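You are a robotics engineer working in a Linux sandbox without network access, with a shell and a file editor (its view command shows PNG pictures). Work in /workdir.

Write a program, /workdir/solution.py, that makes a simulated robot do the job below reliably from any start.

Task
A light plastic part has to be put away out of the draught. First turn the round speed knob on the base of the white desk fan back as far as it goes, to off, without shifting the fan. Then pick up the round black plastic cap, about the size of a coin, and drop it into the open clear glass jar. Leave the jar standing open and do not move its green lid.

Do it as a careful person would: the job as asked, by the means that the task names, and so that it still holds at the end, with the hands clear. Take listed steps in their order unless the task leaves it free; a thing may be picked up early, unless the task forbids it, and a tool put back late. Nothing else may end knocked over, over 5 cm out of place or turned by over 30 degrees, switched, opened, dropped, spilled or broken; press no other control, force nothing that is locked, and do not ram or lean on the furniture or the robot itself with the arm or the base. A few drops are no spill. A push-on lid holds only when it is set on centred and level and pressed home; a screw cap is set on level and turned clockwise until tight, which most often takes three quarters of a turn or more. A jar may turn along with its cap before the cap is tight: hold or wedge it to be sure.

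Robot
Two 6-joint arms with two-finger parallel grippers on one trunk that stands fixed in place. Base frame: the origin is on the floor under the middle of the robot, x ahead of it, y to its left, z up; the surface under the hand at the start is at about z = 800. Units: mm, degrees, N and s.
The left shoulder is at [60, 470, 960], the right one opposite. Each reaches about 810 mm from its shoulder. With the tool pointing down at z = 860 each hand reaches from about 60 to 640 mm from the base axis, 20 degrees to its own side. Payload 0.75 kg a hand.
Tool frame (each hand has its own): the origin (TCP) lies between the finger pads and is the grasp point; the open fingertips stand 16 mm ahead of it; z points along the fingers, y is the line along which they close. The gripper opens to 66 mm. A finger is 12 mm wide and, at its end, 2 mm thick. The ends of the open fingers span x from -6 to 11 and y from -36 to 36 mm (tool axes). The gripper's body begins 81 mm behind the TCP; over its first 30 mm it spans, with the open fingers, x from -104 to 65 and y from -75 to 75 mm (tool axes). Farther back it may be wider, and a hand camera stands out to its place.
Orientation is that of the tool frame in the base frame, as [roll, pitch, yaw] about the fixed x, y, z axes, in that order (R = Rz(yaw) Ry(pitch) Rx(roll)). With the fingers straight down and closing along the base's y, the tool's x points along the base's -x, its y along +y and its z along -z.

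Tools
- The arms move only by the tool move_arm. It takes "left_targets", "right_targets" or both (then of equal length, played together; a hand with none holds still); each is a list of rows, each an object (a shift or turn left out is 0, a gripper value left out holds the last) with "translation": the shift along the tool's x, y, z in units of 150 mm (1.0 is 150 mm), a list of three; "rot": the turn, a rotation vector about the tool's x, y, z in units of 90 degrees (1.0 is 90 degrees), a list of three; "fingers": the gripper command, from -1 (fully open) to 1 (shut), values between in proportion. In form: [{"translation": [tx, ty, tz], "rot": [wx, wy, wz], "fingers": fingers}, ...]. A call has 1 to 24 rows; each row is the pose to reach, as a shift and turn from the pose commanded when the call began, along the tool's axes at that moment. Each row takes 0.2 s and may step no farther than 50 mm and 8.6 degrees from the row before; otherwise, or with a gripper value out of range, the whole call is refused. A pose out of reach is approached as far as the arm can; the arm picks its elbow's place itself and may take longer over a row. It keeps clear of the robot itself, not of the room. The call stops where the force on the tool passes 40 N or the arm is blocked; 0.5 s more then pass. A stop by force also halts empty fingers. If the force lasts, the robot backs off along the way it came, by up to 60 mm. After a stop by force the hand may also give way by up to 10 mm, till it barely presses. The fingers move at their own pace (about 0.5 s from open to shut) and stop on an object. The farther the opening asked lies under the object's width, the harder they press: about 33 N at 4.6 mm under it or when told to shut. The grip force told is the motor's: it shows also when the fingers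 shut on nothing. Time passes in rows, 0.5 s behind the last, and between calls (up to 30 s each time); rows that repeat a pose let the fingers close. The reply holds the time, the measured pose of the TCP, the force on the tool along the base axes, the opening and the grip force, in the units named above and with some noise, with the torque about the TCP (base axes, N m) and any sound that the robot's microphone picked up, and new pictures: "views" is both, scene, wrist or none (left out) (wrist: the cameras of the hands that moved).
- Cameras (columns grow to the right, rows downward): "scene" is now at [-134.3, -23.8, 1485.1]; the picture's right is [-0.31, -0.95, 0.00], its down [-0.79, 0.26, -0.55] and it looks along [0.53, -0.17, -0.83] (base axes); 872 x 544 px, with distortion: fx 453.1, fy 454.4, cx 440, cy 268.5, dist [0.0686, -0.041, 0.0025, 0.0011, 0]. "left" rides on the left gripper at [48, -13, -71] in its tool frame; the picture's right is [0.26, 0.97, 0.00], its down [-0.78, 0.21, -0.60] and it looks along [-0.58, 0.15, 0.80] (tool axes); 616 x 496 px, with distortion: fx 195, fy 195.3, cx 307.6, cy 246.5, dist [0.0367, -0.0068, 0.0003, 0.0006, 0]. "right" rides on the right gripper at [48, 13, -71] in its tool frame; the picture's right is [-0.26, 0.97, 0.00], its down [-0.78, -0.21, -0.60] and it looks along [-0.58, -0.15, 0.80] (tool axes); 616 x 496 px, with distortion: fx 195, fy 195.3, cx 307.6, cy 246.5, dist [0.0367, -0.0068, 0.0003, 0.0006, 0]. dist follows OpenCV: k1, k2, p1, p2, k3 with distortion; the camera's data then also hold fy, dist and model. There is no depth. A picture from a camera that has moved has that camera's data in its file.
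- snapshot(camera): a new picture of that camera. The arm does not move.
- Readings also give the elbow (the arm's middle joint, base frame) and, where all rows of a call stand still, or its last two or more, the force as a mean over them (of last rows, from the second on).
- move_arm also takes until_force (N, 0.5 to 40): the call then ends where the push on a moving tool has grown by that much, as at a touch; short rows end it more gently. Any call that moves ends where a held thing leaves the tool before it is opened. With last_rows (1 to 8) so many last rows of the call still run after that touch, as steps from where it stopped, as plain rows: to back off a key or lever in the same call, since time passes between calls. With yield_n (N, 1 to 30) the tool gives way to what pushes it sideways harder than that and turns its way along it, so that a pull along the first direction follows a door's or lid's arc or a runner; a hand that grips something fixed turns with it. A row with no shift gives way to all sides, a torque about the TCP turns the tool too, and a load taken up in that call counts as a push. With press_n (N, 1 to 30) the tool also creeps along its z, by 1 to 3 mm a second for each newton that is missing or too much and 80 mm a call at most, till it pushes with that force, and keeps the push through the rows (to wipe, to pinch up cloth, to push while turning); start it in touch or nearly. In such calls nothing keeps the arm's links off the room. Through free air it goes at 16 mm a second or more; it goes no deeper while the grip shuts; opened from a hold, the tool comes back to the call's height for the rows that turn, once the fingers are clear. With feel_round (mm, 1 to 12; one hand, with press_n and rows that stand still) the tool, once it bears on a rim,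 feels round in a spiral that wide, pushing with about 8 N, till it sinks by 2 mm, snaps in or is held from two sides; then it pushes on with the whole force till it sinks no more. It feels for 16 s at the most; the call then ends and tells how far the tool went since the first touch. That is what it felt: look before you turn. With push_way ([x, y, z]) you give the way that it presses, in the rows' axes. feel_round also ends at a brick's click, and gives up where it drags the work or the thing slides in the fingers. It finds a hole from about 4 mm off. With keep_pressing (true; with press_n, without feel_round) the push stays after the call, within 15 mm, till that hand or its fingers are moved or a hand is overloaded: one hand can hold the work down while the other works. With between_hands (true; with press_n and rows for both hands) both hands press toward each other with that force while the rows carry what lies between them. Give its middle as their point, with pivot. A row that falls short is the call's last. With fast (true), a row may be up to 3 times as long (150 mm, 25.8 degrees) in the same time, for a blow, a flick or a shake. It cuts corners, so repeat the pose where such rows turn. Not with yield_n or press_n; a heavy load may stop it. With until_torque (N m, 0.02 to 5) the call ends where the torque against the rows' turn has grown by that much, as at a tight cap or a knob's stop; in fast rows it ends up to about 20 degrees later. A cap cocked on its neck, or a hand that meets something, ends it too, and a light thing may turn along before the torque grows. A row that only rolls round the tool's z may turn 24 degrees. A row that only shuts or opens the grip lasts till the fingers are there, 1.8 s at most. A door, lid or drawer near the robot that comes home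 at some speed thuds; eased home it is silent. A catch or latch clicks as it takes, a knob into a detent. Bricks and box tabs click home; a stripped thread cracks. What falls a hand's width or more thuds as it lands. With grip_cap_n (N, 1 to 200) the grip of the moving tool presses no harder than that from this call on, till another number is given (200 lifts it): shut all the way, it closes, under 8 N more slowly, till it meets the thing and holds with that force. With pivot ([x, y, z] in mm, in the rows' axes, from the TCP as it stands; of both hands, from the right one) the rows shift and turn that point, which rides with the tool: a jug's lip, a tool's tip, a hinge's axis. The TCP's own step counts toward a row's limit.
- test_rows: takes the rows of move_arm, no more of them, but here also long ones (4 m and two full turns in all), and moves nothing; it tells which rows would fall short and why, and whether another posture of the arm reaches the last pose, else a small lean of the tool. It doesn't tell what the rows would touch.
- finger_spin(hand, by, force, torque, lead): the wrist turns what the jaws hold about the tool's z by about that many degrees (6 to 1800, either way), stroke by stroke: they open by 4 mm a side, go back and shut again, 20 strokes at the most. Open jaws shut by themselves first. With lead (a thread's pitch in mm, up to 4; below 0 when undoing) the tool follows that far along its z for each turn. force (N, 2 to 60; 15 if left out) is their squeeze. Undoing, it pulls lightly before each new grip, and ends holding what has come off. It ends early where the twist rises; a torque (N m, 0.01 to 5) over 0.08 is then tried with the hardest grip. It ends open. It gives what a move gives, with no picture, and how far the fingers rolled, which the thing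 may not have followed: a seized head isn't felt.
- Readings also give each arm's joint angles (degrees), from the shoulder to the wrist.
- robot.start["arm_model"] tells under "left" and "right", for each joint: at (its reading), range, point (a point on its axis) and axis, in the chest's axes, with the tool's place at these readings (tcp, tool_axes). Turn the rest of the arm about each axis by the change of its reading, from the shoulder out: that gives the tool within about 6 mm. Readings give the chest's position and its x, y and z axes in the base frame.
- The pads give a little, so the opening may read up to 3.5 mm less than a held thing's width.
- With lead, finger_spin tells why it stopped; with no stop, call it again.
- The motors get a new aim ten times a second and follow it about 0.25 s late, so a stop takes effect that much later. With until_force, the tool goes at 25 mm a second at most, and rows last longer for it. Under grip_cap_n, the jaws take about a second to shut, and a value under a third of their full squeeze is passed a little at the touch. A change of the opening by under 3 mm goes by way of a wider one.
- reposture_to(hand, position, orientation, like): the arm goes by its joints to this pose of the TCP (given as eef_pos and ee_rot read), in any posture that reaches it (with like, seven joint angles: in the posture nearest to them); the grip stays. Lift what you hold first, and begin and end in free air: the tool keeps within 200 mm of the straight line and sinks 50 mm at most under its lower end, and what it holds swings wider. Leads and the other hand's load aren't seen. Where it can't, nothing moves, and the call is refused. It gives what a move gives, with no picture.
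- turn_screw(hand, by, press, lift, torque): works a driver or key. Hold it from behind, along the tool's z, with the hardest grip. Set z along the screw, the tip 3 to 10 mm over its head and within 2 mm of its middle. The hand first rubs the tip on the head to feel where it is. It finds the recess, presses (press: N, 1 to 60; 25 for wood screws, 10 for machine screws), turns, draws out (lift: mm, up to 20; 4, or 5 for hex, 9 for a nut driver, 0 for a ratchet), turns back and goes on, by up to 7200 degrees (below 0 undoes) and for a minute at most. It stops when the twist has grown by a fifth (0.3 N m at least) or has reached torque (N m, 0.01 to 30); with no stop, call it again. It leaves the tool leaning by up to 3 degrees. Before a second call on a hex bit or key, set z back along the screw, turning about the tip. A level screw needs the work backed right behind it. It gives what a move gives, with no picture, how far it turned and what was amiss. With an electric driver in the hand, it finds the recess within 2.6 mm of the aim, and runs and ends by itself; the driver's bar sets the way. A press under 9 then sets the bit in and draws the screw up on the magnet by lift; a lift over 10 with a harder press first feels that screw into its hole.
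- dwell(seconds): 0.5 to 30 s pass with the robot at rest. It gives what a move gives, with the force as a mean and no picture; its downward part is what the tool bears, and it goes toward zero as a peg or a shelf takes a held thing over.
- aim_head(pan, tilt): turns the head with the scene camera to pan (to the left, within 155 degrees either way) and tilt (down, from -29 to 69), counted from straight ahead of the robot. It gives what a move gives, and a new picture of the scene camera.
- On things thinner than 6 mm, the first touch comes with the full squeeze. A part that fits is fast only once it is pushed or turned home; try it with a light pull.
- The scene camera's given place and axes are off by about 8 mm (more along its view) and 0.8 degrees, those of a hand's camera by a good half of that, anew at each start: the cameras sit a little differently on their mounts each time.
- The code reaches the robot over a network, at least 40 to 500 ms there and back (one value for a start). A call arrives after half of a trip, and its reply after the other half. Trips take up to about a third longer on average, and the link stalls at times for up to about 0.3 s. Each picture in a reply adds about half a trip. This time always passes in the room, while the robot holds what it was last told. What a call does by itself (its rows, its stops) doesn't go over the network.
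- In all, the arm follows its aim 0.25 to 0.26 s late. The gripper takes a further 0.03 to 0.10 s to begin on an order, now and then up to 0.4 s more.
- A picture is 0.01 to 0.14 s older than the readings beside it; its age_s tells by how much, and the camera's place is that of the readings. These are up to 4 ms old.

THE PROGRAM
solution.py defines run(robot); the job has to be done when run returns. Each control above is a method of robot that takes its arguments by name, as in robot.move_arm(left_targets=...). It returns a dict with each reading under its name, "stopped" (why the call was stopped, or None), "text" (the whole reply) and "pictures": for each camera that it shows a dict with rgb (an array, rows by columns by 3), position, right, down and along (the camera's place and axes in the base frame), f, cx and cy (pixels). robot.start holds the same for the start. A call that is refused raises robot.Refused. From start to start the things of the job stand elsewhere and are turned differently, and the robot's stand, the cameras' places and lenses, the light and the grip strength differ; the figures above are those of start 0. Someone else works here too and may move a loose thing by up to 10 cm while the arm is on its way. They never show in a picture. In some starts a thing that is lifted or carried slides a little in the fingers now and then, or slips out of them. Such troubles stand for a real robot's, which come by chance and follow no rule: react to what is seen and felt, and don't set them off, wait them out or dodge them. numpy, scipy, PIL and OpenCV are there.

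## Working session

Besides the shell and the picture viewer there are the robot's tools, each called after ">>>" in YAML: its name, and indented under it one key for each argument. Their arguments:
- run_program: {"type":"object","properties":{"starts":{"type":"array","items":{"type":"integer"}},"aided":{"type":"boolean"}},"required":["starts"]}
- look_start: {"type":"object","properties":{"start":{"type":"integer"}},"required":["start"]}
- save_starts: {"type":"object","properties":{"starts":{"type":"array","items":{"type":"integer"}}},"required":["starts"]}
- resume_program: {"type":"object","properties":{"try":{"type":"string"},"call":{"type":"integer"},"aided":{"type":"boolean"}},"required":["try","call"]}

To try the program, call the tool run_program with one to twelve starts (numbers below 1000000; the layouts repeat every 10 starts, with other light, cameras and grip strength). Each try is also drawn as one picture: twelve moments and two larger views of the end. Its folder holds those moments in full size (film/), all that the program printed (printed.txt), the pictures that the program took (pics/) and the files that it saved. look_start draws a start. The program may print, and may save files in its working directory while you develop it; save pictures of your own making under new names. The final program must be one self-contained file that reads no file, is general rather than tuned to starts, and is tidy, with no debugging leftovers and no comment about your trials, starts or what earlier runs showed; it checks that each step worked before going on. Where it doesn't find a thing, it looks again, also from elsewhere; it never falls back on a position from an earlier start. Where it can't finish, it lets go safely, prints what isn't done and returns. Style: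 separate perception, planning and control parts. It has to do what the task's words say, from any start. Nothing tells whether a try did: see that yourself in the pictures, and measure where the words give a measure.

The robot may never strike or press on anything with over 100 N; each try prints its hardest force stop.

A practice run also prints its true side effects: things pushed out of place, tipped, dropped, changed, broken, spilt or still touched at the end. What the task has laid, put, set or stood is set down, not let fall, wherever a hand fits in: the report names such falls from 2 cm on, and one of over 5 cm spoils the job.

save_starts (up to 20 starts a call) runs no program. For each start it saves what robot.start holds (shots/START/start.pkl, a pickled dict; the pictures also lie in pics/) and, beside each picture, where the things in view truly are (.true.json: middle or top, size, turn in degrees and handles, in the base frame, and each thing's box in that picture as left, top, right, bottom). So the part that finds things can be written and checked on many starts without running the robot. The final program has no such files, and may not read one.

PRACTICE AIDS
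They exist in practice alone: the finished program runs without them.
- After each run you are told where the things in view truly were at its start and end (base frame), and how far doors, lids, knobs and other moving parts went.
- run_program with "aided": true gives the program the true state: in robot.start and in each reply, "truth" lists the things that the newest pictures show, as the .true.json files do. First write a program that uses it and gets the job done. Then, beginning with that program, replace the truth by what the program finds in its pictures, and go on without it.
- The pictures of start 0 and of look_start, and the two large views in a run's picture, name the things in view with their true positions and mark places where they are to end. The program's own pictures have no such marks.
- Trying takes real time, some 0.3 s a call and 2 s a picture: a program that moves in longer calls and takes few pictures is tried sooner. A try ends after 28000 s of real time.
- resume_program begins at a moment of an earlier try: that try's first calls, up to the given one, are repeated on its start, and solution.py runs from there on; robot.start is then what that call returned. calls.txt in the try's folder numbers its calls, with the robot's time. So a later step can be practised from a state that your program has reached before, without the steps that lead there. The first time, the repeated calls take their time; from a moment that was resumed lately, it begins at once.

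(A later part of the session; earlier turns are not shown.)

```bash
cd /workdir/dev; cat p2.py; cat mk.sh wrap.py tr.sh ev.py logs.py
```

```text
# ======================================================================================
# Planning
#
# A pose of the hand is (x, y, z, yaw, lean): the point between the fingertips, the
# azimuth of the hand's bracket side (tool -x), and how far the hand leans from upright
# toward that side.  The fingers always close along a level line.
# ======================================================================================

POSE_SCALE = np.array([1.0, 1.0, 1.0, 2.0, 3.0])    # mm that the hand's body moves per unit
ROOMY = 35.0                                        # more clearance than this gains nothing
KNOB_OPENING, CAP_OPENING, RELEASE_OPENING = 50.0, 44.0, 27.0
CARRY_HEIGHT = JAR_HEIGHT + 27.0                    # the fingertips pass over the jar
STROKE = 32.0                                       # the longest turn of the knob in one grip


def make_pose(tip, yaw, lean):
    yaw, lean = np.broadcast_arrays(yaw, lean)
    tip = np.broadcast_to(tip, yaw.shape + (3,))
    return np.concatenate([tip, yaw[..., None], lean[..., None]], -1).astype(float)


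def raised(pose, height):
    return pose + np.array([0, 0, height, 0, 0])


def tool_axes(poses):
    side, lean = direction(poses[..., 3]), np.radians(poses[..., 4:])
    x = UP * np.sin(lean) - side * np.cos(lean)
    z = -UP * np.cos(lean) - side * np.sin(lean)
    return np.stack([x, np.cross(z, x), z], -1)


def pose_of(tip, axes):
    """The nearest pose to a hand's true place, its yaw within the wrist's range."""
    arm = azimuth_of(tip - SHOULDER)
    yaw = arm + wrap(azimuth_of(axes[:, 1]) - 90 - arm)
    return make_pose(tip, yaw, np.degrees(np.arctan2(axes[2, 0], -axes[2, 2])))


def pose_distance(a, b):
    return np.linalg.norm((a - b) * POSE_SCALE, axis=-1)


def subdivide(frames, step):
    """Frames (place, axes) along straight legs, `step` mm or `step` / 4 degrees apart at most."""
    between = []
    for (place, axes), (to_place, to_axes) in zip(frames, frames[1:]):
        turn = turn_vector(axes.T @ to_axes)
        count = int(max(np.linalg.norm(to_place - place), 4 * np.linalg.norm(turn)) / step) + 1
        between += [(place + (to_place - place) * part, axes @ turn_matrix(turn * part))
                    for part in np.arange(1, count + 1) / count]
    return between


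def joints_of(place, axes):
    """Waist, shoulder, elbow and the three wrist angles that give the TCP this pose."""
    reach = place - HAND_LENGTH * axes[:, 2] - SHOULDER
    length = np.linalg.norm(reach)
    at_shoulder, at_elbow = np.degrees(np.arccos(np.clip([
        (UPPER_ARM ** 2 + length ** 2 - FOREARM ** 2) / (2 * UPPER_ARM * length),
        (length ** 2 - UPPER_ARM ** 2 - FOREARM ** 2) / (2 * UPPER_ARM * FOREARM)], -1, 1)))
    waist, shoulder = azimuth_of(reach), -np.degrees(np.arcsin(reach[2] / length)) - at_shoulder
    forearm = Rotation.from_euler("ZY", [waist, shoulder + at_elbow], degrees=True)
    wrist = forearm.inv() * Rotation.from_matrix(axes[:, ::-1] * [1, 1, -1])
    return np.array([waist, shoulder, at_elbow, *wrist.as_euler("XYX", degrees=True)])


def frame_of(joints):
    """The TCP's place and axes at these joint angles."""
    upper = Rotation.from_euler("ZY", joints[:2], degrees=True)
    forearm = upper * Rotation.from_euler("Y", joints[2], degrees=True)
    hand = forearm * Rotation.from_euler("XYX", joints[3:], degrees=True)
    links = zip((upper, forearm, hand), (UPPER_ARM, FOREARM, HAND_LENGTH))
    return (SHOULDER + sum(link.apply([length, 0, 0]) for link, length in links),
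            hand.as_matrix()[:, ::-1] * [-1, 1, 1])


def arm_posture(tips, axes):
    """Elbow, wrist and strain: up to 1 as the arm nears full stretch, over 1 out of range."""
    reach = tips - axes @ (TIP + [0, 0, HAND_LENGTH]) - SHOULDER
    length = np.linalg.norm(reach, axis=-1)
    out = direction(azimuth_of(reach))
    cosine = (UPPER_ARM ** 2 + length ** 2 - FOREARM ** 2) / (2 * UPPER_ARM * length)
    rise = (np.arcsin(reach[..., 2] / length) + np.arccos(np.clip(cosine, -1, 1)))[..., None]
    elbow = UPPER_ARM * (out * np.cos(rise) + UP * np.sin(rise))
    fore, across = (reach - elbow) / FOREARM, np.cross(UP, out)
    hand = np.stack([fore, across, np.cross(fore, across)], -2) @ axes
    roll = np.degrees(np.arctan2(hand[..., 1, 2], -hand[..., 2, 2]))
    bend = np.degrees(np.arccos(np.clip(hand[..., 0, 2], -1, 1)))
    twist = np.degrees(np.arctan2(hand[..., 0, 1], -hand[..., 0, 0]))
    beyond = (length - 592, 250 - length, np.abs(roll) - 110, bend - 119, 18 - bend,
              np.abs(twist) - 155)
    strain = np.clip((length - 542) / 50, 0, 1) ** 2 + sum(np.maximum(b, 0) for b in beyond)
    return SHOULDER + elbow, SHOULDER + reach, strain


def hand_spheres(opening):
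    """Spheres (x, y, z from the tip point, radius) that cover the hand."""
    spheres = [(53, 14, -78, 12), (-50, 0, -122, 18),                    # camera, bracket's stem
               (0, 0, -122, 36), (0, 0, -160, 34), (0, 0, -200, 38)]     # motor, wrist
    for side in (-1, 1):
        inner = opening / 2
        spheres += [(3 + x, side * (inner + y), z, r) for x, y, z, r in (    # finger
            (-2.5, 2.5, 13.5, 2.5), (2.5, 2.5, 13.5, 2.5), (0, 3, 4, 7), (0, 6, -10, 11),
            (0, 10, -28, 16), (0, 13, -50, 24))]
        spheres += [(x, side * y, -84, 13) for x, y in (                     # rail
            (-24, 10), (24, 10), (-21, 28), (21, 28), (-17, 46), (17, 46), (-12, 64), (12, 64))]
        spheres += [(x, side * 11, z, 13) for x, z in (                      # bracket
            (-99, -109), (-103, -116), (-79, -119), (-83, -126))]
    return np.array(spheres, float) - np.append(TIP, 0)


class Revolved:
    """Signed distance to a solid of revolution, given its outline as (radius, along) pairs."""

    SPAN = 400

    def __init__(self, outline):
        solid = np.zeros((2 * self.SPAN, self.SPAN), np.uint8)
        cv2.fillPoly(solid, [np.array(outline, np.int32) + [0, self.SPAN]], 1)
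        self.table = (ndimage.distance_transform_edt(1 - solid)
                      - ndimage.distance_transform_edt(solid))

    def distance(self, offsets, axis):
        along = offsets @ axis
        radius = np.sqrt(np.maximum(np.sum(offsets ** 2, -1) - along ** 2, 0))
        return sample(self.table, np.stack([radius, along + self.SPAN], -1))


class World:
    """What is known to stand on the bench, and how the arm fits among it."""

    FAN_AXIS_HEIGHT = 265.0
    CLUTTER_HEIGHT = 18.0
    DECK_FRONT, DECK_Z = 205.0, 835.0       # the robot's own deck

    def __init__(self, fan, jar, clutter, doubt=0.0):
        self.fan, self.jar, self.clutter = fan, jar, clutter
        self.doubt = doubt                  # how far all this may be off for the arm
        self.arm_offset = np.zeros(3)       # true places less the arm's readings
        self.fan_head = Revolved([(0, 20), (60, 18), (100, 12), (113, 5), (126, -8), (135, -27),
                                  (122, -60), (100, -77), (110, -130), (55, -182), (0, -182)])
        self.fan_foot = Revolved([(0, 0), (105, 0), (105, 13), (95, 21), (32, 38), (22, 60),
                                  (22, 230), (0, 230)])
        self.fan_knob = Revolved([(0, 0), (36, 0), (36, 36), (16, 36), (16, 62), (0, 62)])
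        self.jar_body = Revolved([(0, 0), (JAR_RADIUS, 0), (JAR_RADIUS, 66), (26, JAR_HEIGHT),
                                  (0, JAR_HEIGHT)])

    def in_front_of_fan(self):
        """The middle of the bench that lies in the draught and within the arm's reach."""
        return self.fan.knob + 170 * direction(self.fan.heading) - [120, 0, 0]

    def distance(self, points):
        ahead, knob = direction(self.fan.heading), at_height(self.fan.knob, 0)
        grid, gaps = self.clutter
        cells = (points[..., :2] - grid[0, 0, :2]) / (grid[1, 1, :2] - grid[0, 0, :2])
        over_clutter = points[..., 2] - TABLE_Z - self.CLUTTER_HEIGHT
        distances = [
            self.fan_head.distance(points - knob - self.FAN_AXIS_HEIGHT * UP, ahead),
            self.fan_foot.distance(points - knob + KNOB_OFFSET * ahead, UP),
            self.fan_knob.distance(points - knob, UP),
            np.hypot(sample(gaps, cells[..., ::-1]), np.maximum(over_clutter, 0)),
            np.maximum(points[..., 0] - self.DECK_FRONT, points[..., 2] - self.DECK_Z)]
        if self.jar is not None:
            distances.append(self.jar_body.distance(points - at_height(self.jar, 0), UP))
        return np.minimum.reduce(distances)

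    def in_the_open(self, point, eye):
        """Whether nothing known stands on this point of the bench or hides it from the eye."""
        low_part = min(JAR_HEIGHT / (eye[2] - point[2]), 1)
        return self.distance(np.linspace(point, point + low_part * (eye - point), 30)).min() > 0

    def assess(self, poses, opening):
        """Per pose: the clearance of the fingers, that of the rest, and the arm's strain."""
        axes, spheres = tool_axes(poses), hand_spheres(opening)
        elbow, wrist, strain = arm_posture(poses[..., :3] - self.arm_offset, axes)
        forearm = np.linspace(wrist, elbow, 9, axis=-2)[..., 1:, :] + self.arm_offset
        hand = poses[..., None, :3] + spheres[:, :3] @ np.swapaxes(axes, -1, -2)
        points = np.concatenate([hand, forearm], -2)
        radii = np.append(spheres[:, 3], [36, 36, 28, 24, 24, 30, 40, 45])
        finger = np.append(spheres[:, 2] > -50, np.zeros(8, bool))
        floor = np.where(finger, TABLE_Z - 12, TABLE_Z + CAP_HEIGHT)
        gaps = np.minimum(self.distance(points), points[..., 2] - floor) - radii - self.doubt
        return gaps[..., finger].min(-1), gaps[..., ~finger].min(-1), strain

    def clearance(self, poses, opening):
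        fingers, body, _ = self.assess(poses, opening)
        return np.minimum(fingers, body)


def depth_below_rim(poses):
    """How far the hand is below the height at which it clears the jar wherever that stands."""
    spheres = hand_spheres(0.0)
    heights = poses[..., 2:3] + tool_axes(poses)[..., 2, :] @ spheres[:, :3].T - spheres[:, 3]
    return TABLE_Z + JAR_HEIGHT + 15 - heights.min(-1)


def plan_path(world, start, goal, opening):
    """Poses from start to goal whose straight legs gain clearance soon after either end."""
    ends = np.array([start, goal])
    end_fingers, end_body, end_strain = world.assess(ends, opening)

    def judge(paths):
        poses = np.linspace(paths[:, :-1], paths[:, 1:], 14, axis=2).reshape(len(paths), -1, 5)
        fingers, body, strain = world.assess(poses, opening)
        away = pose_distance(poses[..., None, :], ends)
        lack, loss = 0.0, 0.0
        for gap, end_gap in ((fingers, end_fingers), (body, end_body)):
            lack = lack + np.maximum(np.minimum((end_gap + 0.2 * away).min(-1), ROOMY) - gap, 0)
            loss = loss + np.maximum(np.minimum((end_gap + 0.1 * away).min(-1) - 3, 6) - gap, 0)
        lack = lack + 20 * np.clip(strain - max(end_strain.max(), 0.5), 0, 1)
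        loss = loss + np.maximum(strain - max(end_strain.max(), 1) - 1, 0)
        steps = pose_distance(poses[:, :-1], poses[:, 1:])
        length = np.sum(steps * (1 + np.clip(depth_below_rim(poses[:, 1:]) / 20, 0, 1)), -1)
        return length + 8 * lack.max(-1) + 20 * lack.mean(-1) + 200 * loss.max(-1), lack, loss

    best = np.linspace(start, goal, 5)
    cost, lack, loss = judge(best[None])
    if lack.max() < 3 and loss.max() == 0:
        return ends
    random = np.random.default_rng(0)
    scale = max(pose_distance(start, goal) / 4, 30)
    for _ in range(3):
        paths = best[None]
        for spread in np.geomspace(scale, 3, 18):
            trials = paths[random.integers(len(paths), size=60)]
            noise = random.normal(size=(60, 3, 5)) * (random.random((60, 3, 1)) < 0.5)
            trials[:, 1:-1] += spread * (noise + random.normal(size=(60, 1, 5))) / 2 / POSE_SCALE
            paths = np.concatenate([paths, trials])
            paths = paths[np.argsort(judge(paths)[0])[:6]]
        best = paths[0]
        if judge(best[None])[2].max() < 1:
            return best
        scale *= 1.5
    raise NotDone("there is no free way for the hand")


def knob_pose(fan, yaw, lean, back=0.0):
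    """The fingers round the knob, their tips a little past its axis, or drawn back from it."""
    pose = make_pose(at_height(fan.knob, 50.5), yaw, lean)
    pose[..., :3] += tool_axes(pose)[..., 2] * (8.0 - back)
    return pose


def plan_strokes(world):
    """Yaw at the start of a stroke, its length and the lean: the hand must fit under the cage."""
    yaws, leans = world.fan.heading + np.arange(-40.0, 81.0, 2.0), np.arange(46.0, 61.0)
    poses = knob_pose(world.fan, yaws[:, None], leans[None, :])
    _, body, strain = world.assess(poses, KNOB_OPENING)
    for length, needed in ((STROKE, 9.0), (24.0, 7.0), (16.0, 4.0), (12.0, 0.0)):
        window = int(length / 2) + 1
        room = np.lib.stride_tricks.sliding_window_view(body - 5 * strain, window, axis=0)
        score = room.min(-1) + 0.1 * room.mean(-1)
        i, j = np.unravel_index(score.argmax(), score.shape)
        if room[i, j].min() >= needed:
            return yaws[i], length, leans[j]
    raise NotDone("the hand does not fit to the fan's knob")


def plan_approach(world):
    """The roomiest pose with the open fingers just short of the knob."""
    yaw, length, lean = plan_strokes(world)
    yaws, leans = np.meshgrid(yaw + np.arange(-10.0, length, 2.0), lean + np.arange(-8.0, 4.0))
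    poses = knob_pose(world.fan, yaws.ravel(), leans.ravel(), back=22.0)
    _, body, strain = world.assess(poses, KNOB_OPENING)
    return poses[np.argmax(body - 10 * strain)]


def choose_pose(world, poses, openings, heights, now):
    """Of candidate poses, the roomiest and most upright one that can be come down to, or None."""
    column = np.array([raised(poses, height) for height in heights])
    fingers, body, strain = np.concatenate([world.assess(column, o) for o in openings], 1)
    fits = (np.minimum(fingers + 1, body - 5).min(0) > 0) & (strain.max(0) < 4)
    if not fits.any():
        return None
    room = np.minimum(np.minimum(fingers + 12, body).min(0), ROOMY)
    score = (np.minimum(room, 20) + 0.3 * room - 0.25 * np.abs(poses[:, 4])
             - 0.02 * np.abs(poses[:, 3] - now[3]) - 9 * strain.max(0))
    return poses[fits][np.argmax(score[fits])]


def orientations_at(point):
    yaws, leans = np.meshgrid(np.arange(-150.0, 151.0, 7.5), np.arange(-60.0, 46.0, 5.0))
    return azimuth_of(point - SHOULDER) + yaws.ravel(), leans.ravel()


def grasp_pose(cap, yaw, lean):
    """The fingertips either side of the cap, their lowest corner just off the bench."""
    sine = np.sin(np.radians(lean))[..., None]
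    return make_pose(at_height(cap, 2.0) + 3 * np.abs(sine) * UP - 6 * sine * direction(yaw),
                     yaw, lean)


def plan_grasp(world, cap, now):
    """Yaw, lean and the height from which the hand comes straight down on the cap, or None."""
    poses = grasp_pose(cap, *orientations_at(cap))
    for height in (CARRY_HEIGHT, 55.0, 15.0):
        pose = choose_pose(world, poses, (CAP_OPENING, 2 * CAP_RADIUS),
                           np.linspace(0, height, int(height / 25) + 2), now)
        if pose is not None:
            return pose[3], pose[4], height
    return None


def release_pose(jar, held, yaw, lean):
    """The cap, held at `held` in tool axes from the tip point, just over the jar's mouth."""
    pose = make_pose(at_height(jar, JAR_HEIGHT + 7.0), yaw, lean)
    pose[..., :3] -= tool_axes(pose) @ held
    return pose


def plan_release(world, held, now):
    poses = release_pose(world.jar, held, *orientations_at(world.jar))
    pose = choose_pose(world, poses, (2 * CAP_RADIUS,), (8, 40), now)
    if pose is None:
        raise NotDone("the hand cannot get over the jar")
    return pose


def plan_peering(world, now):
    """The hand camera over the jar's mouth, or as nearly so as the arm reaches."""
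    for short in (0, 15, 30, 45):
        place = world.jar - short * direction(azimuth_of(world.jar - SHOULDER))
        poses = make_pose(at_height(place, CARRY_HEIGHT), *orientations_at(place))
        poses[:, :2] -= (tool_axes(poses) @ (HAND_CAMERA - TIP))[:, :2]
        pose = choose_pose(world, poses, (RELEASE_OPENING, CAP_OPENING), (0,), now)
        if pose is not None:
            return pose
    raise NotDone("the hand camera cannot get over the jar")


def high_poses(world):
    """Poses over the bench in front of the fan with plenty of room all round."""
    middle = world.in_front_of_fan()
    ticks = (middle[0] + np.arange(-120, 121, 60), middle[1] + np.arange(-120, 121, 60),
             [TABLE_Z + 150, TABLE_Z + 200], np.arange(-60, 181, 30), [-20, 0, 20])
    poses = np.stack(np.meshgrid(*ticks), -1).reshape(-1, 5)
    fingers, body, strain = world.assess(poses, FULL_OPENING)
    return poses[(np.minimum(fingers, body) > 45) & (strain < 0.8)]


def viewpoints(world, near, now, count, spread=70.0):
    """Poses from which the hand camera sees most of what it has not yet seen round a place."""
    spots = level_grid(area_round(near, 241), 0.0, 20.0).reshape(-1, 3)
    spots = spots[world.distance(spots + 10 * UP) > 5]
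    unseen = np.exp(-level_distance(spots, near) / spread)
    poses = high_poses(world)
    axes = tool_axes(poses)
    rays = spots - (poses[:, :3] + axes @ (HAND_CAMERA - TIP))[:, None]
    right, down, along = np.moveaxis(rays @ axes @ HAND_CAMERA_AXES, -1, 0)
    shown = (np.abs(right) < 1.3 * along) & (down > -1.1 * along) & (down < -0.25 * along)
    if world.jar is not None:
        for height in (30, 60, JAR_HEIGHT):
            shown &= level_distance(spots + rays * height / rays[..., 2:], world.jar) > 40
    quality = shown * np.minimum(250 / np.linalg.norm(rays, axis=-1), 0.95) ** 2
    for _ in range(min(count, len(poses))):
        best = np.argmax((quality @ unseen) / (1 + pose_distance(poses, now) / 1500))
        unseen, now = unseen * (1 - quality[best]), poses[best]
        quality[best] = 0
        yield now
#!/bin/bash
cd /workdir/dev; cat p1.py p2.py p3.py > sol.py
if [ "$1" = final ]; then cp sol.py ../solution.py; else cat sol.py wrap.py > ../solution.py; fi
python -m py_compile ../solution.py && rm -rf ../__pycache__


# ---------------- DEV WRAPPER ----------------
import pickle as _pk, time as _time, traceback as _tb
np.set_printoptions(suppress=True, precision=1, linewidth=200)
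_TR = open('trace.txt', 'w')
_print = print
def _tr(*a): _print(*a, file=_TR, flush=True)
def print(*a): _tr(*a); _print(*a)
_LOG = []; _TRUTH = {}; _JOB = []
class _Spy:
    def __init__(s, r):
        s._r = r; s.start = r.start; s.Refused = r.Refused; s._note(r.start)
    def _note(s, rep):
        for t in rep.get('truth') or []:
            _TRUTH[t['name']] = t
    def __getattr__(s, n):
        f = getattr(s._r, n)
        def g(**k):
            rep = f(**k); s._note(rep)
            rows = k.get('right_targets') or k.get('left_targets') or []
            d = _TRUTH.get('desk fan speed dial', {}); c = _TRUTH.get('hinge cap', {}); j = _TRUTH.get('nut jar', {})
            st = [x.name for x in _tb.extract_stack() if x.filename == __file__][3:-1]
            pose = _JOB[0].hand.pose() if _JOB and _JOB[0].hand else ''
            _Spy.n = getattr(_Spy, 'n', 0) + 1
            _tr(_Spy.n, f"t={rep.get('time')}", '>'.join(x for x in st if not x.startswith('_') and x not in ('persist',))[-70:], len(rows), rep.get('right_eef_pos'), 'w', rep.get('right_grip_width'), rep.get('right_grip_force'), 'F', rep.get('right_wrist_force'), rep.get('stopped') or '', rep.get('heard') or '',
                  *(('| knob', d.get('centre'), d.get('now'), 'cap', c.get('centre'), c.get('tilt'), 'jar', j.get('centre')) if rep.get('truth') else ()))
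            return rep
        return g
_look = GuidedHand.look
def _look2(self, *a, **k):
    v = _look(self, *a, **k)
    _tr('     look', len(_LOG), 'located', self.located, 'pose', self.pose(), 'offset', self.offset, 'twist', turn_vector(self.twist), 'mount', self.mount + TIP)
    _LOG.append(dict(kind='hand', call=_Spy.n, view={**v.__dict__, 'rgb': v.rgb.astype(np.uint8), 'free': v.free.astype(np.uint8)}, truth=dict(_TRUTH), opening=self.arm.opening, frame=self.frame(), located=self.located, reading=self.arm.reading(), mount=self.mount,
                     stack=[x.name for x in _tb.extract_stack() if x.filename == __file__]))
    return v
GuidedHand.look = _look2
_mk = measure_knob
def measure_knob(*a, **k):
    r = _mk(*a, **k); _tr('     knob', r and (r[0], round(wrap(270 - r[1]), 1))); return r
_fc = CapStep.sightings
def _fc2(self, view, *a):
    R = _fc(self, view, *a)
    _tr('     cap', *[f"{r[:2]} {colour_hole(view, area_round(r, 30))[30, 30]:.2f} {round_rim(view, area_round(r, 30), 9.5)[30, 30]:.2f}" for r in R[:3]])
    return R
CapStep.sightings = _fc2
_fj = find_jar
def find_jar(*a, **k):
    r = _fj(*a, **k); _tr('     jar', r); return r
_pp = plan_path
def plan_path(w, a, b, o):
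    t = _time.process_time(); r = _pp(w, a, b, o)
    P = np.vstack([np.linspace(x, y, 20) for x, y in zip(r, r[1:])]); f, bo, st = w.assess(P, o)
    _tr('     path', a, '->', b, len(r), 'min', round(f.min()), round(bo.min()), round(st.max(), 1), 'cpu', round(_time.process_time() - t, 1)); return r
_lh = Pilot.look_from_head
def _lh2(self, *a, **k):
    v = _lh(self, *a, **k)
    _LOG.append(dict(kind='head', call=_Spy.n, view={**v.__dict__, 'rgb': v.rgb.astype(np.uint8), 'free': v.free.astype(np.uint8)}, truth=dict(_TRUTH), stack=[x.name for x in _tb.extract_stack() if x.filename == __file__]))
    return v
Pilot.look_from_head = _lh2
_sd = Arm._send
def _sd2(self, *a, **k):
    try: _sd(self, *a, **k)
    except NotDone:
        _tr('     TEXT', self.reply['text'][:400]); raise
    p, ax = self.reading()
    if len(a[0]) > 2: _tr('     lead', self.aim[0] - p, turn_vector(self.aim[1] @ ax.T))
Arm._send = _sd2
_ji = Pilot.__init__
def _ji2(self, *a):
    _ji(self, *a); _JOB.append(self)
Pilot.__init__ = _ji2
_run = run
def run(robot):
    try:
        _run(_Spy(robot))
    except Exception:
        print(_tb.format_exc())
    finally:
        j = _JOB[0]
        sc = j.hand and j.hand.bench.scene
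        w = j.world
        _tr('world', w and (w.fan, w.jar))
        _pk.dump(dict(log=_LOG, scene=sc and {**sc.__dict__, 'rgb': sc.rgb.astype(np.uint8), 'free': sc.free.astype(np.uint8)}, fan=w and dict(w.fan.__dict__), jar=w and w.jar), open('log.pkl', 'wb'))
#!/bin/bash
sed -e 's/\.0,/,/g; s/\.0\]/]/g; s/ mount.*//; s/switch_fan_off/sfo/; s/put_cap_away/pca/; s/located True//; s/  */ /g' -e '/^left_\|^right_/d' /workdir/runs/$1/trace.txt
import sys,re
# prints only the calls at which the true state changed, messages and stops
for run in sys.argv[1:]:
    print('==',run);last=None
    for l in open(f'/workdir/runs/{run}/trace.txt'):
        l=l.rstrip().replace('.0,',',').replace('.0]',']')
        m=re.match(r'(\d+) t=(\S+) (\S*) .*F (\[.*?\]|None)(.*)\| knob (\[.*?\]) (\S+) cap (\[.*?\]|None) (\S+) jar (\[.*?\]|None)',l)
        if m:
            st=(m[6],m[8],m[9],m[10])
            if (last and st!=last and not (st[0]==last[0] and st[3]==last[3] and 'drop' in m[3] and 'set_f' not in m[3])) or m[5].strip() not in('','click'): print(m[1],m[3][-45:],m[5].strip(),*st)
            last=st
        elif not re.match(r'\d+ t=|     (look|lead|knob|jar|cap|path)|left_|right_|world|time|chest|head',l): print(l[:250])
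import pickle,glob,numpy as np
from sol import *
from common import *
np.set_printoptions(suppress=True,precision=1,linewidth=200)
def mk(d):
    v=View.__new__(View);v.__dict__=dict(d);v.rgb=v.rgb.astype(np.float32);v.free=v.free.astype(np.float32);return v
def load(name):
    D=pickle.load(open(f'/workdir/runs/{name}/log.pkl','rb'))
    D['scene']=mk(D['scene'])
    for e in D['log']: e['view']=mk(e['view'])
    return D
def crop(v,p,mm=30,size=130):
    c=v.project(p);k=size/2/(mm*v.focal[0]/max(((p-v.place)@v.axes)[2],30))
    M=np.array([[k,0,size/2-k*c[0]],[0,k,size/2-k*c[1]]]);return cv2.warpAffine(v.rgb,M,(size,size),flags=2).clip(0,255).astype(np.uint8)
def true2map(D):
    A=[];B=[]
    for e in D['log']:
        if e['kind']!='hand' or 'drop_cap' not in e['stack']: continue
        j=find_jar(e['view'])
        if j is not None: A.append(e['truth']['nut jar']['centre'][:2]);B.append(j[:2]);break
    A.append(D['log'][-1]['truth']['desk fan speed dial']['centre'][:2]);B.append(D['fan']['knob'][:2])
    a=np.array(A)@[1,1j];b=np.array(B)@[1,1j];k=(b[1]-b[0])/(a[1]-a[0])
    def f(p):
        z=b[0]+k*(p[0]+1j*p[1]-a[0]);return np.array([z.real,z.imag,p[2]])
    return f,k
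```

```bash
cd /workdir/dev; ls /workdir/runs | tail -12; ./tr.sh 013_start41 | grep -v '^ *\(jar\|path\)' | cut -c1-260 | sed -n 1,140p
```

```text
011_start38
012_start31
012_start32
012_start33
012_start34
012_start36
012_start39
013_start31
013_start33
013_start39
013_start41
013_start45
1 t=3.6 survey>clear_the_view>follow 15 [306.8, -176.4, 1074.9] w 66.0 0.1 F [-3.4, -4.4, -3.2] | knob [480, -210, 847] 80.0 cap [434, -59, 805] 0 jar [371, 10, 844]
 lead [ 0. -2.5 5.5] [ 1.1 -0.6 0.1]
2 t=6.2 survey>clear_the_view>follow 10 [204.2, -398.8, 1101.5] w 66.0 0.1 F [8.1, 4.8, 8.6] | knob [480, -210, 847] 80.0 cap [434, -59, 805] 0 jar [371, 10, 844]
 lead [-4.2 -1.2 -1.5] [-0.3 0.2 -0.3]
3 t=7.3 survey>clear_the_view>set_fingers 2 [203.1, -400.5, 1103] w 66.0 0.0 F [5.1, 4.7, 4.7] | knob [480, -210, 847] 80.0 cap [434, -59, 805] 0 jar [371, 10, 844]
4 t=8.6 survey 0 [203, -400.6, 1102.9] w 66.0 0.1 F [5.4, 3.9, 5.8] | knob [480, -210, 847] 80.0 cap [434, -59, 805] 0 jar [371, 10, 844]
5 t=None survey 0 None w None None F None | knob [480, -210, 847] 80.0 cap [434, -59, 805] 0 jar [371, 10, 844]
6 t=19.2 survey>travel>move>lead>follow 20 [299.2, -49.5, 967.1] w 66.0 0.1 F [-7.3, -15.3, -3.3] | knob [480, -210, 847] 80.0 cap [434, -59, 805] 0 jar [371, 10, 844]
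 lead [ 1.5 4.8 -1.3] [0.4 0.1 0.6]
7 t=20.0 survey>look>picture 1 [299.4, -48.4, 967] w 66.0 0.0 F [3.8, 4, -1.5] | knob [480, -210, 847] 80.0 cap [434, -59, 805] 0 jar [371, 10, 844]
 look 0 pose [307.1 -40.3 956.7 25.4 -19.6] offset [5.4 6.8 5.7] twist [ 3. 2.1 -4.6]
8 t=24.9 survey>set_fingers 2 [298.7, -48.7, 967.5] w 50.2 0.1 F [-0.9, -2.8, -3.8] | knob [480, -210, 847] 80.0 cap [434, -59, 805] 0 jar [371, 10, 844]
9 t=25.8 survey>look>look>picture 1 [298.7, -48.7, 967.7] w 50.2 0.1 F [0.1, -2.6, -3.8] | knob [480, -210, 847] 80.0 cap [434, -59, 805] 0 jar [371, 10, 844]
 look 1 pose [306.5 -40.7 957.1 25.3 -19.5] offset [5.4 6.8 5.4] twist [ 3. 2.1 -4.6]
10 t=29.1 attempt>set_fingers 2 [298.5, -48.4, 968.1] w 50.2 0.0 F [-0.2, -2, -3] | knob [480, -210, 847] 80.0 cap [434, -59, 805] 0 jar [371, 10, 844]
11 t=36.9 attempt>travel>move>lead>follow 18 [441.8, -156.6, 921.8] w 50.2 0.1 F [3.3, 6.5, 5.4] | knob [480, -210, 847] 80.0 cap [434, -59, 805] 0 jar [371, 10, 844]
 lead [ 2.7 -3.6 -4.6] [-0.7 0.2 0.2]
12 t=37.7 attempt>travel>look>look>picture 1 [441.8, -156.5, 921.4] w 50.2 0.0 F [-5.3, -8.9, -2.4] | knob [480, -210, 847] 80.0 cap [434, -59, 805] 0 jar [371, 10, 844]
 look 2 pose [ 455.4 -166. 911.1 110.5 43.8] offset [ 8. 2.8 -1.3] twist [ 2.8 -2. -3.4]
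13 t=None attempt>travel>look>look_from_head 0 None w None None F None | knob [480, -210, 847] 80.0 cap [434, -59, 805] 0 jar [371, 10, 844]
14 t=41.4 attempt>travel>move>lead>follow 5 [471.5, -181.8, 889.8] w 50.2 0.1 F [3.4, 5.5, 5.4] | knob [480, -210, 847] 80.0 cap [434, -59, 805] 0 jar [371, 10, 844]
 lead [-1.3 -1.4 -6.8] [-1.1 0. 0.4]
15 t=42.4 attempt>travel>look>look>picture 1 [471.4, -181.9, 889] w 50.2 0.0 F [1.6, 3, -1.5] | knob [480, -210, 847] 80.0 cap [434, -59, 805] 0 jar [371, 10, 844]
 look 4 pose [ 487.1 -193.4 879.5 117. 51.3] offset [ 8.7 1.4 -2.3] twist [ 3.3 -2.2 -3. ]
16 t=None attempt>travel>look>look_from_head 0 None w None None F None | knob [480, -210, 847] 80.0 cap [434, -59, 805] 0 jar [371, 10, 844]
17 t=45.7 attempt>travel>move>lead>follow 2 [472.7, -186.5, 868.2] w 50.2 0.0 F [3.5, 5.5, 5] | knob [480, -210, 847] 80.0 cap [434, -59, 805] 0 jar [371, 10, 844]
18 t=46.5 attempt>read_knob>look>look>picture 1 [472.3, -186.1, 867.5] w 50.2 0.0 F [-2.8, -3.1, -1.1] | knob [480, -210, 847] 80.0 cap [434, -59, 805] 0 jar [371, 10, 844]
 look 6 pose [ 488.1 -197.6 858.1 117.7 54. ] offset [ 8.5 1.5 -2.9] twist [ 3.2 -2.4 -3. ]
19 t=None attempt>read_knob>look>look_from_head 0 None w None None F None | knob [480, -210, 847] 80.0 cap [434, -59, 805] 0 jar [371, 10, 844]
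 knob (array([ 491.8, -208. , 848. ]), 78.5)
20 t=55.2 attempt>travel>move>lead>follow 10 [481.3, -198.2, 858.4] w 50.2 0.1 F [-23.1, -25.5, 2.7] | knob [480, -210, 847] 80.0 cap [434, -59, 805] 0 jar [371, 10, 844]
 lead [ 1.1 -3. -2.3] [-0.5 -0.4 -0.5]
21 t=56.1 attempt>centre>settle>move>lead>follow 1 [481.5, -201.6, 852.6] w 50.2 0.1 F [24.3, 27.6, -7.3] | knob [480, -210, 847] 80.0 cap [434, -59, 805] 0 jar [371, 10, 844]
22 t=56.9 attempt>centre>settle>move>lead>follow 1 [481.9, -200.7, 854] w 50.2 0.1 F [-6.7, -9.1, -4.4] | knob [480, -210, 847] 80.0 cap [434, -59, 805] 0 jar [371, 10, 844]
23 t=57.7 attempt>centre>read_knob>look>look>picture 1 [481.9, -199.8, 855] w 50.2 0.0 F [0.6, 0.4, -1.2] | knob [480, -210, 847] 80.0 cap [434, -59, 805] 0 jar [371, 10, 844]
 look 8 pose [ 493. -213. 845.3 96. 54.4] offset [ 9.2 1.6 -3.2] twist [ 1.9 -3. -2.6]
24 t=None attempt>centre>read_knob>look>look_from_head 0 None w None None F None | knob [480, -210, 847] 80.0 cap [434, -59, 805] 0 jar [371, 10, 844]
 knob (array([ 491.3, -207.9, 848. ]), 80.0)
25 t=62.5 attempt>stroke>set_fingers 2 [480.6, -198, 856] w 31.0 7.3 F [21.6, 26.4, 0.3] | knob [480, -210, 847] 84.0 cap [434, -59, 805] 0 jar [371, 10, 844]
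26 t=64.9 attempt>stroke>swing>move>lead>follow 9 [476.2, -200.4, 856.7] w 31.0 7.4 F [14.3, 18.2, -4.6] click | knob [480, -210, 847] 53.3 cap [434, -59, 805] 0 jar [371, 10, 844]
 lead [ 1.6 -0.4 13.1] [ 1.1 -1.1 0.5]
27 t=66.1 attempt>stroke>set_fingers 2 [476.1, -200.4, 856.7] w 50.2 0.1 F [0.3, -0.9, -3.3] | knob [480, -210, 847] 60.6 cap [434, -59, 805] 0 jar [371, 10, 844]
28 t=66.9 attempt>read_knob>look>look>picture 1 [476.1, -200.3, 856.8] w 50.2 0.1 F [1, 0.1, -2.7] | knob [480, -210, 847] 60.6 cap [434, -59, 805] 0 jar [371, 10, 844]
 look 10 pose [ 493.7 -209.8 846.6 126.9 51. ] offset [ 8.6 1.8 -2.9] twist [ 3.6 -2. -3.4]
29 t=None attempt>read_knob>look>look_from_head 0 None w None None F None | knob [480, -210, 847] 60.5 cap [434, -59, 805] 0 jar [371, 10, 844]
 knob (array([ 491.9, -207.3, 848. ]), 60.0)
30 t=72.0 attempt>swing>move>lead>follow 9 [481.7, -199.5, 856.4] w 50.2 0.1 F [-23.4, -25.5, 3.3] | knob [480, -210, 847] 60.4 cap [434, -59, 805] 0 jar [371, 10, 844]
 lead [ 0.2 -2.9 -1.9] [-0.2 -0.1 -0.8]
31 t=72.8 attempt>centre>settle>move>lead>follow 1 [481.8, -200.5, 854.5] w 50.2 0.0 F [-21.7, -23.9, 4] | knob [480, -210, 847] 60.4 cap [434, -59, 805] 0 jar [371, 10, 844]
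32 t=73.6 attempt>centre>read_knob>look>look>picture 1 [482.1, -199.9, 855.2] w 50.2 0.2 F [0, -0.5, -1.2] | knob [480, -210, 847] 60.3 cap [434, -59, 805] 0 jar [371, 10, 844]
 look 12 pose [ 493.2 -213.1 845.7 95.7 54.4] offset [ 9.2 1.7 -3.1] twist [ 1.9 -3. -2.7]
33 t=None attempt>centre>read_knob>look>look_from_head 0 None w None None F None | knob [480, -210, 847] 60.3 cap [434, -59, 805] 0 jar [371, 10, 844]
 knob (array([ 491.6, -207.9, 848. ]), 60.5)
34 t=78.5 attempt>stroke>set_fingers 2 [481, -197.7, 859.4] w 31.4 9.7 F [2.5, 3.6, 0.2] stopped in row 2 (right hand): the force on the tool passed its limit at 40 N (the readings are from after the stop); the commanded pose is now the measured one | knob [48
 TEXT time: 78.5
Trying again, because a move ended early (stopped in row 2 (right hand): the force on the tool passed its limit at 40 N (the readings are from after the stop); the commanded pose is now the measured one).
35 t=79.7 attempt>set_fingers 2 [480.9, -197.8, 859.4] w 50.5 0.1 F [14.3, 13.7, -2.6] | knob [480, -210, 847] 59.6 cap [434, -59, 805] 0 jar [371, 10, 844]
36 t=85.3 attempt>travel>move>lead>follow 9 [470.4, -186.7, 870.7] w 50.5 0.1 F [16.6, 21.6, -5.4] | knob [480, -210, 847] 59.7 cap [434, -59, 805] 0 jar [371, 10, 844]
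 lead [ 0.8 2. 11.5] [ 0.9 -0.9 0.6]
37 t=86.1 attempt>read_knob>look>look>picture 1 [470.4, -186.8, 870.8] w 50.5 0.1 F [11.3, 13.7, -3.8] | knob [480, -210, 847] 59.7 cap [434, -59, 805] 0 jar [371, 10, 844]
 look 14 pose [ 485.8 -198. 861.3 117.1 52.4] offset [ 8.3 1.7 -2.6] twist [ 3.3 -2.3 -3. ]
38 t=None attempt>read_knob>look>look_from_head 0 None w None None F None | knob [480, -210, 847] 59.8 cap [434, -59, 805] 0 jar [371, 10, 844]
 knob (array([ 492., -208., 848.]), 59.0)
39 t=95.5 attempt>travel>move>lead>follow 10 [482.6, -199.8, 861.3] w 50.5 0.0 F [-23.5, -25.9, 4] | knob [480, -210, 847] 59.9 cap [434, -59, 805] 0 jar [371, 10, 844]
 lead [ 0.6 -2.1 -5.1] [-0.5 0.1 -0.4]
40 t=96.3 attempt>travel>settle>move>lead>follow 1 [483, -199.7, 860.8] w 50.5 0.1 F [1.4, 3.1, 4.3] | knob [480, -210, 847] 59.9 cap [434, -59, 805] 0 jar [371, 10, 844]
41 t=97.2 attempt>travel>settle>move>lead>follow 1 [481.6, -200, 853.9] w 50.5 0.1 F [-10.7, -12.8, 3.8] | knob [480, -210, 847] 59.9 cap [434, -59, 805] 0 jar [371, 10, 844]
42 t=98.0 attempt>centre>settle>move>lead>follow 1 [483.1, -201, 852.8] w 50.5 0.1 F [19.5, 23.3, -4.2] | knob [480, -210, 847] 59.9 cap [434, -59, 805] 0 jar [371, 10, 844]
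43 t=98.8 attempt>centre>settle>move>lead>follow 1 [481.8, -202.5, 850.1] w 50.5 0.1 F [25.6, 28, -6.4] | knob [480, -210, 847] 59.9 cap [434, -59, 805] 0 jar [371, 10, 844]
44 t=99.7 attempt>centre>settle>move>lead>follow 1 [482.8, -202.2, 853.3] w 50.5 0.1 F [-6.8, -7.3, -5.7] | knob [480, -210, 847] 59.9 cap [434, -59, 805] 0 jar [371, 10, 844]
45 t=100.5 attempt>centre>settle>move>lead>follow 1 [482.7, -200.5, 858.2] w 50.5 0.1 F [-9.9, -11, -5] | knob [480, -210, 847] 59.9 cap [434, -59, 805] 0 jar [371, 10, 844]
46 t=101.3 attempt>centre>settle>move>lead>follow 1 [483.1, -200.3, 859.1] w 50.5 0.1 F [8.5, 9.8, -2.6] | knob [480, -210, 847] 59.9 cap [434, -59, 805] 0 jar [371, 10, 844]
47 t=102.2 attempt>centre>read_knob>look>look>picture 1 [483.3, -200.8, 857] w 50.5 0.0 F [18.1, 21.8, -2.6] | knob [480, -210, 847] 59.9 cap [434, -59, 805] 0 jar [371, 10, 844]
 look 16 pose [ 494.4 -213.7 847.8 95.8 54.3] offset [ 9.2 1.9 -2.7] twist [ 2.1 -3. -2.7]
48 t=None attempt>centre>read_knob>look>look_from_head 0 None w None None F None | knob [480, -210, 847] 59.9 cap [434, -59, 805] 0 jar [371, 10, 844]
 knob (array([ 491.8, -207.9, 848. ]), 59.5)
49 t=105.8 attempt>centre>settle>move>lead>follow 1 [481.5, -202, 851.7] w 50.5 0.0 F [24.2, 27.8, -5.8] | knob [480, -210, 847] 59.9 cap [434, -59, 805] 0 jar [371, 10, 844]
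50 t=106.6 attempt>centre>settle>move>lead>follow 1 [481.5, -202.3, 854.2] w 50.5 0.1 F [25.1, 27.9, -7.3] | knob [480, -210, 847] 60.0 cap [434, -59, 805] 0 jar [371, 10, 844]
51 t=107.4 attempt>centre>settle>move>lead>follow 1 [481.1, -201.9, 855.6] w 50.5 0.0 F [-10.5, -12.7, 0.1] | knob [480, -210, 847] 60.0 cap [434, -59, 805] 0 jar [371, 10, 844]
52 t=108.2 attempt>centre>read_knob>look>look>picture 1 [481.1, -201.5, 856.2] w 50.5 0.1 F [-14.1, -16.9, -1.3] | knob [480, -210, 847] 60.0 cap [434, -59, 805] 0 jar [371, 10, 844]
 look 18 pose [ 491.7 -214.5 846.9 95.5 53.1] offset [ 8.9 1.7 -2.6] twist [ 2. -2.9 -2.7]
53 t=None attempt>centre>read_knob>look>look_from_head 0 None w None None F None | knob [480, -210, 847] 60.0 cap [434, -59, 805] 0 jar [371, 10, 844]
 knob (array([ 491.7, -207.9, 848. ]), 60.0)
54 t=113.0 attempt>stroke>set_fingers 2 [481.6, -201.1, 857.3] w 31.4 5.6 F [1.7, 2, 0.1] | knob [480, -210, 847] 60.0 cap [434, -59, 805] 0 jar [371, 10, 844]
55 t=115.4 attempt>stroke>swing>move>lead>follow 9 [477.9, -202.5, 857.6] w 31.4 5.7 F [16.8, 18.8, -6.2] | knob [480, -210, 847] 28.0 cap [434, -59, 805] 0 jar [371, 10, 844]
 lead [ 0.3 1.7 10.9] [ 1.1 -0.8 0.6]
56 t=116.6 attempt>stroke>set_fingers 2 [477, -202.7, 857.3] w 50.2 0.1 F [4.7, 5.9, -4.9] | knob [480, -210, 847] 27.5 cap [434, -59, 805] 0 jar [371, 10, 844]
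57 t=117.4 attempt>read_knob>look>look>picture 1 [477, -202.8, 857.4] w 50.2 0.0 F [5.5, 6, -5.4] | knob [480, -210, 847] 27.5 cap [434, -59, 805] 0 jar [371, 10, 844]
 look 20 pose [ 494.6 -212.5 847.6 127.2 51.2] offset [ 8.4 1.7 -2.5] twist [ 3.7 -2. -3.3]
58 t=None attempt>read_knob>look>look_from_head 0 None w None None F None | knob [480, -210, 847] 27.5 cap [434, -59, 805] 0 jar [371, 10, 844]
 knob (array([ 492. , -207.7, 848. ]), 27.0)
59 t=122.6 attempt>swing>move>lead>follow 9 [482.2, -200.5, 860] w 50.2 0.1 F [-22.1, -24.5, 3.7] | knob [480, -210, 847] 27.5 cap [434, -59, 805] 0 jar [371, 10, 844]
 lead [-0.2 -1.9 -6.3] [-0.2 0.4 -0.8]
60 t=123.5 attempt>centre>settle>move>lead>follow 1 [482.9, -201.6, 855] w 50.2 0.0 F [-23.9, -25.5, 3.8] | knob [480, -210, 847] 27.5 cap [434, -59, 805] 0 jar [371, 10, 844]
61 t=124.3 attempt>centre>read_knob>look>look>picture 1 [482.8, -201.6, 855.1] w 50.2 0.1 F [11, 12.8, -1.3] | knob [480, -210, 847] 27.5 cap [434, -59, 805] 0 jar [371, 10, 844]
 look 22 pose [ 493.5 -214.5 845.8 95.6 54.8] offset [ 8.8 1.9 -3. ] twist [ 2. -3. -2.6]
62 t=None attempt>centre>read_knob>look>look_from_head 0 None w None None F None | knob [480, -210, 847] 27.5 cap [434, -59, 805] 0 jar [371, 10, 844]
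 knob (array([ 491.7, -207.9, 848. ]), 28.0)
63 t=129.3 attempt>stroke>set_fingers 2 [481.4, -200.9, 855.4] w 30.7 5.3 F [22, 26.2, -0.5] | knob [481, -210, 847] 29.0 cap [434, -59, 805] 0 jar [371, 10, 844]
64 t=131.7 attempt>stroke>swing>move>lead>follow 9 [478.9, -203, 856.4] w 30.7 5.4 F [17.7, 19.1, -3] click | knob [481, -210, 847] -0.0 cap [434, -59, 805] 0 jar [371, 10, 844]
 lead [-0.5 1.5 12.2] [ 1. -0.7 0.6]
65 t=132.9 attempt>stroke>set_fingers 2 [478.9, -203.3, 856.8] w 49.5 0.0 F [3.8, 3.7, -4.6] | knob [481, -210, 847] -0.0 cap [434, -59, 805] 0 jar [371, 10, 844]
66 t=133.8 attempt>read_knob>look>look>picture 1 [478.9, -203.3, 856.9] w 49.5 0.0 F [3.3, 3.2, -4.4] | knob [481, -210, 847] -0.0 cap [434, -59, 805] 0 jar [371, 10, 844]
 look 24 pose [ 495.7 -213.2 847.9 126.8 51.2] offset [ 7.7 1.5 -1.7] twist [ 3.6 -1.8 -3.3]
67 t=None attempt>read_knob>look>look_from_head 0 None w None None F None | knob [481, -210, 847] -0.0 cap [434, -59, 805] 0 jar [371, 10, 844]
 knob (array([ 492.5, -207.4, 848. ]), -1.0)
68 t=138.8 attempt>swing>move>lead>follow 9 [482.9, -200, 859.3] w 49.5 0.1 F [-23, -24.9, 3.4] | knob [481, -210, 847] -0.0 cap [434, -59, 805] 0 jar [371, 10, 844]
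 lead [ 0.3 -1.9 -6.3] [-0.1 0.3 -0.6]
69 t=139.6 attempt>centre>settle>move>lead>follow 1 [482.8, -201.1, 854.7] w 49.5 0.1 F [-22.3, -23.6, 4] | knob [481, -210, 847] -0.0 cap [434, -59, 805] 0 jar [371, 10, 844]
70 t=140.4 attempt>centre>settle>move>lead>follow 1 [484.6, -200.2, 853.3] w 49.5 0.1 F [-22.2, -26, 4.2] | knob [481, -210, 847] -0.0 cap [434, -59, 805] 0 jar [371, 10, 844]
71 t=141.2 attempt>centre>settle>move>lead>follow 1 [484.5, -198.4, 853] w 49.5 0.1 F [16.7, 18.9, -4.7] | knob [481, -210, 847] -0.0 cap [434, -59, 805] 0 jar [371, 10, 844]
72 t=142.1 attempt>centre>settle>move>lead>follow 1 [482.6, -201.3, 850.2] w 49.5 0.2 F [26.1, 29, -6.7] | knob [481, -210, 847] -0.0 cap [434, -59, 805] 0 jar [371, 10, 844]
73 t=142.8 attempt>centre>settle>move>lead>follow 1 [481.5, -201.6, 851.3] w 49.5 0.0 F [-3.7, -3.7, -8.3] | knob [481, -210, 847] -0.0 cap [434, -59, 805] 0 jar [371, 10, 844]
74 t=143.7 attempt>centre>read_knob>look>look>picture 1 [481.7, -201.5, 852.4] w 49.5 0.0 F [5.4, 5.9, -3.1] | knob [481, -210, 847] -0.0 cap [434, -59, 805] 0 jar [371, 10, 844]
 look 26 pose [ 492.6 -214.4 843.1 96. 55. ] offset [ 8.9 2. -3. ] twist [ 1.9 -3. -2.6]
75 t=None attempt>centre>read_knob>look>look_from_head 0 None w None None F None | knob [481, -210, 847] -0.0 cap [434, -59, 805] 0 jar [371, 10, 844]
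 knob (array([ 492.2, -207.7, 848. ]), -1.0)
76 t=149.2 attempt>stroke>set_fingers 2 [481.7, -201.9, 850.6] w 31.4 6.5 F [8.3, 8.3, -0.2] | knob [481, -210, 847] 0.6 cap [434, -59, 805] 0 jar [371, 10, 844]
77 t=150.4 attempt>stroke>swing>move>lead>follow 3 [481, -202.6, 852.1] w 31.4 6.3 F [25.3, 25.3, -5] | knob [481, -210, 847] -0.0 cap [434, -59, 805] 0 jar [371, 10, 844]
 lead [ 1.1 3.2 17. ] [ 1. -1.2 0.9]
78 t=151.6 attempt>stroke>set_fingers 2 [480.8, -202.9, 852.5] w 50.2 0.1 F [2.1, 1.9, -3.6] | knob [481, -210, 847] 0.0 cap [434, -59, 805] 0 jar [371, 10, 844]
79 t=152.4 attempt>read_knob>look>look>picture 1 [480.5, -202.8, 852.7] w 50.2 0.0 F [8.1, 7.6, -4.8] | knob [481, -210, 847] 0.0 cap [434, -59, 805] 0 jar [371, 10, 844]
 look 28 pose [ 493.5 -215.1 842.6 105.3 52.4] offset [ 8.8 1.8 -3.1] twist [ 2.4 -2.7 -3. ]
80 t=None attempt>read_knob>look>look_from_head 0 None w None None F None | knob [481, -210, 847] 0.0 cap [434, -59, 805] 0 jar [371, 10, 844]
 knob (array([ 492.4, -207.5, 848. ]), -1.0)
81 t=156.8 attempt>travel>move>lead>follow 6 [472, -185.5, 873.5] w 50.2 0.0 F [16.3, 21.1, -6] | knob [481, -210, 847] 0.0 cap [434, -59, 805] 0 jar [371, 10, 844]
 lead [-0.1 2.3 10.7] [ 0.9 -0.9 0.8]
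82 t=157.7 attempt>travel>settle>move>lead>follow 1 [471.3, -185.4, 872.5] w 50.2 0.1 F [6.4, 8.4, 1.5] | knob [481, -210, 847] 0.0 cap [434, -59, 805] 0 jar [371, 10, 844]
83 t=158.5 attempt>travel>settle>move>lead>follow 1 [470.3, -186.5, 870.7] w 50.2 0.1 F [-16, -19.7, 2.5] | knob [481, -210, 847] 0.0 cap [434, -59, 805] 0 jar [371, 10, 844]
84 t=159.3 attempt>read_knob>look>look>picture 1 [470.2, -186.5, 870.5] w 50.2 0.0 F [1.3, 1.5, -3] | knob [481, -210, 847] 0.0 cap [434, -59, 805] 0 jar [371, 10, 844]
 look 30 pose [ 485.5 -198.2 861.3 117.7 53.3] offset [ 8.2 1.3 -2.5] twist [ 3.3 -2.3 -2.9]
85 t=None attempt>read_knob>look>look_from_head 0 None w None None F None | knob [481, -210, 847] 0.0 cap [434, -59, 805] 0 jar [371, 10, 844]
 knob (array([ 492.5, -207.9, 848. ]), 0.0)
The knob is at its stop, 1 mm from where it was first seen.
 cap [443.4 -55. ] 0.94 1.69
86 t=168.8 attempt>search>travel>move>lead>follow 10 [437.4, -165.3, 900.8] w 50.2 0.0 F [10.3, 17, -5.3] | knob [481, -210, 847] 0.0 cap [434, -59, 805] 0 jar [371, 10, 844]
 lead [-0.7 3.1 7.8] [ 1.1 -0.2 0.4]
87 t=169.6 attempt>search>travel>look>look>picture 1 [437.1, -165.7, 900.5] w 50.2 0.1 F [8.3, 12.4, -3.4] | knob [481, -210, 847] 0.0 cap [434, -59, 805] 0 jar [371, 10, 844]
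 look 32 pose [ 455.3 -173.4 890.8 136.4 49.3] offset [ 7.6 2. -1.9] twist [ 3.9 -1.4 -3.3]
88 t=None attempt>search>travel>look>look_from_head 0 None w None None F None | knob [481, -210, 847] 0.0 cap [434, -59, 805] 0 jar [371, 10, 844]
```

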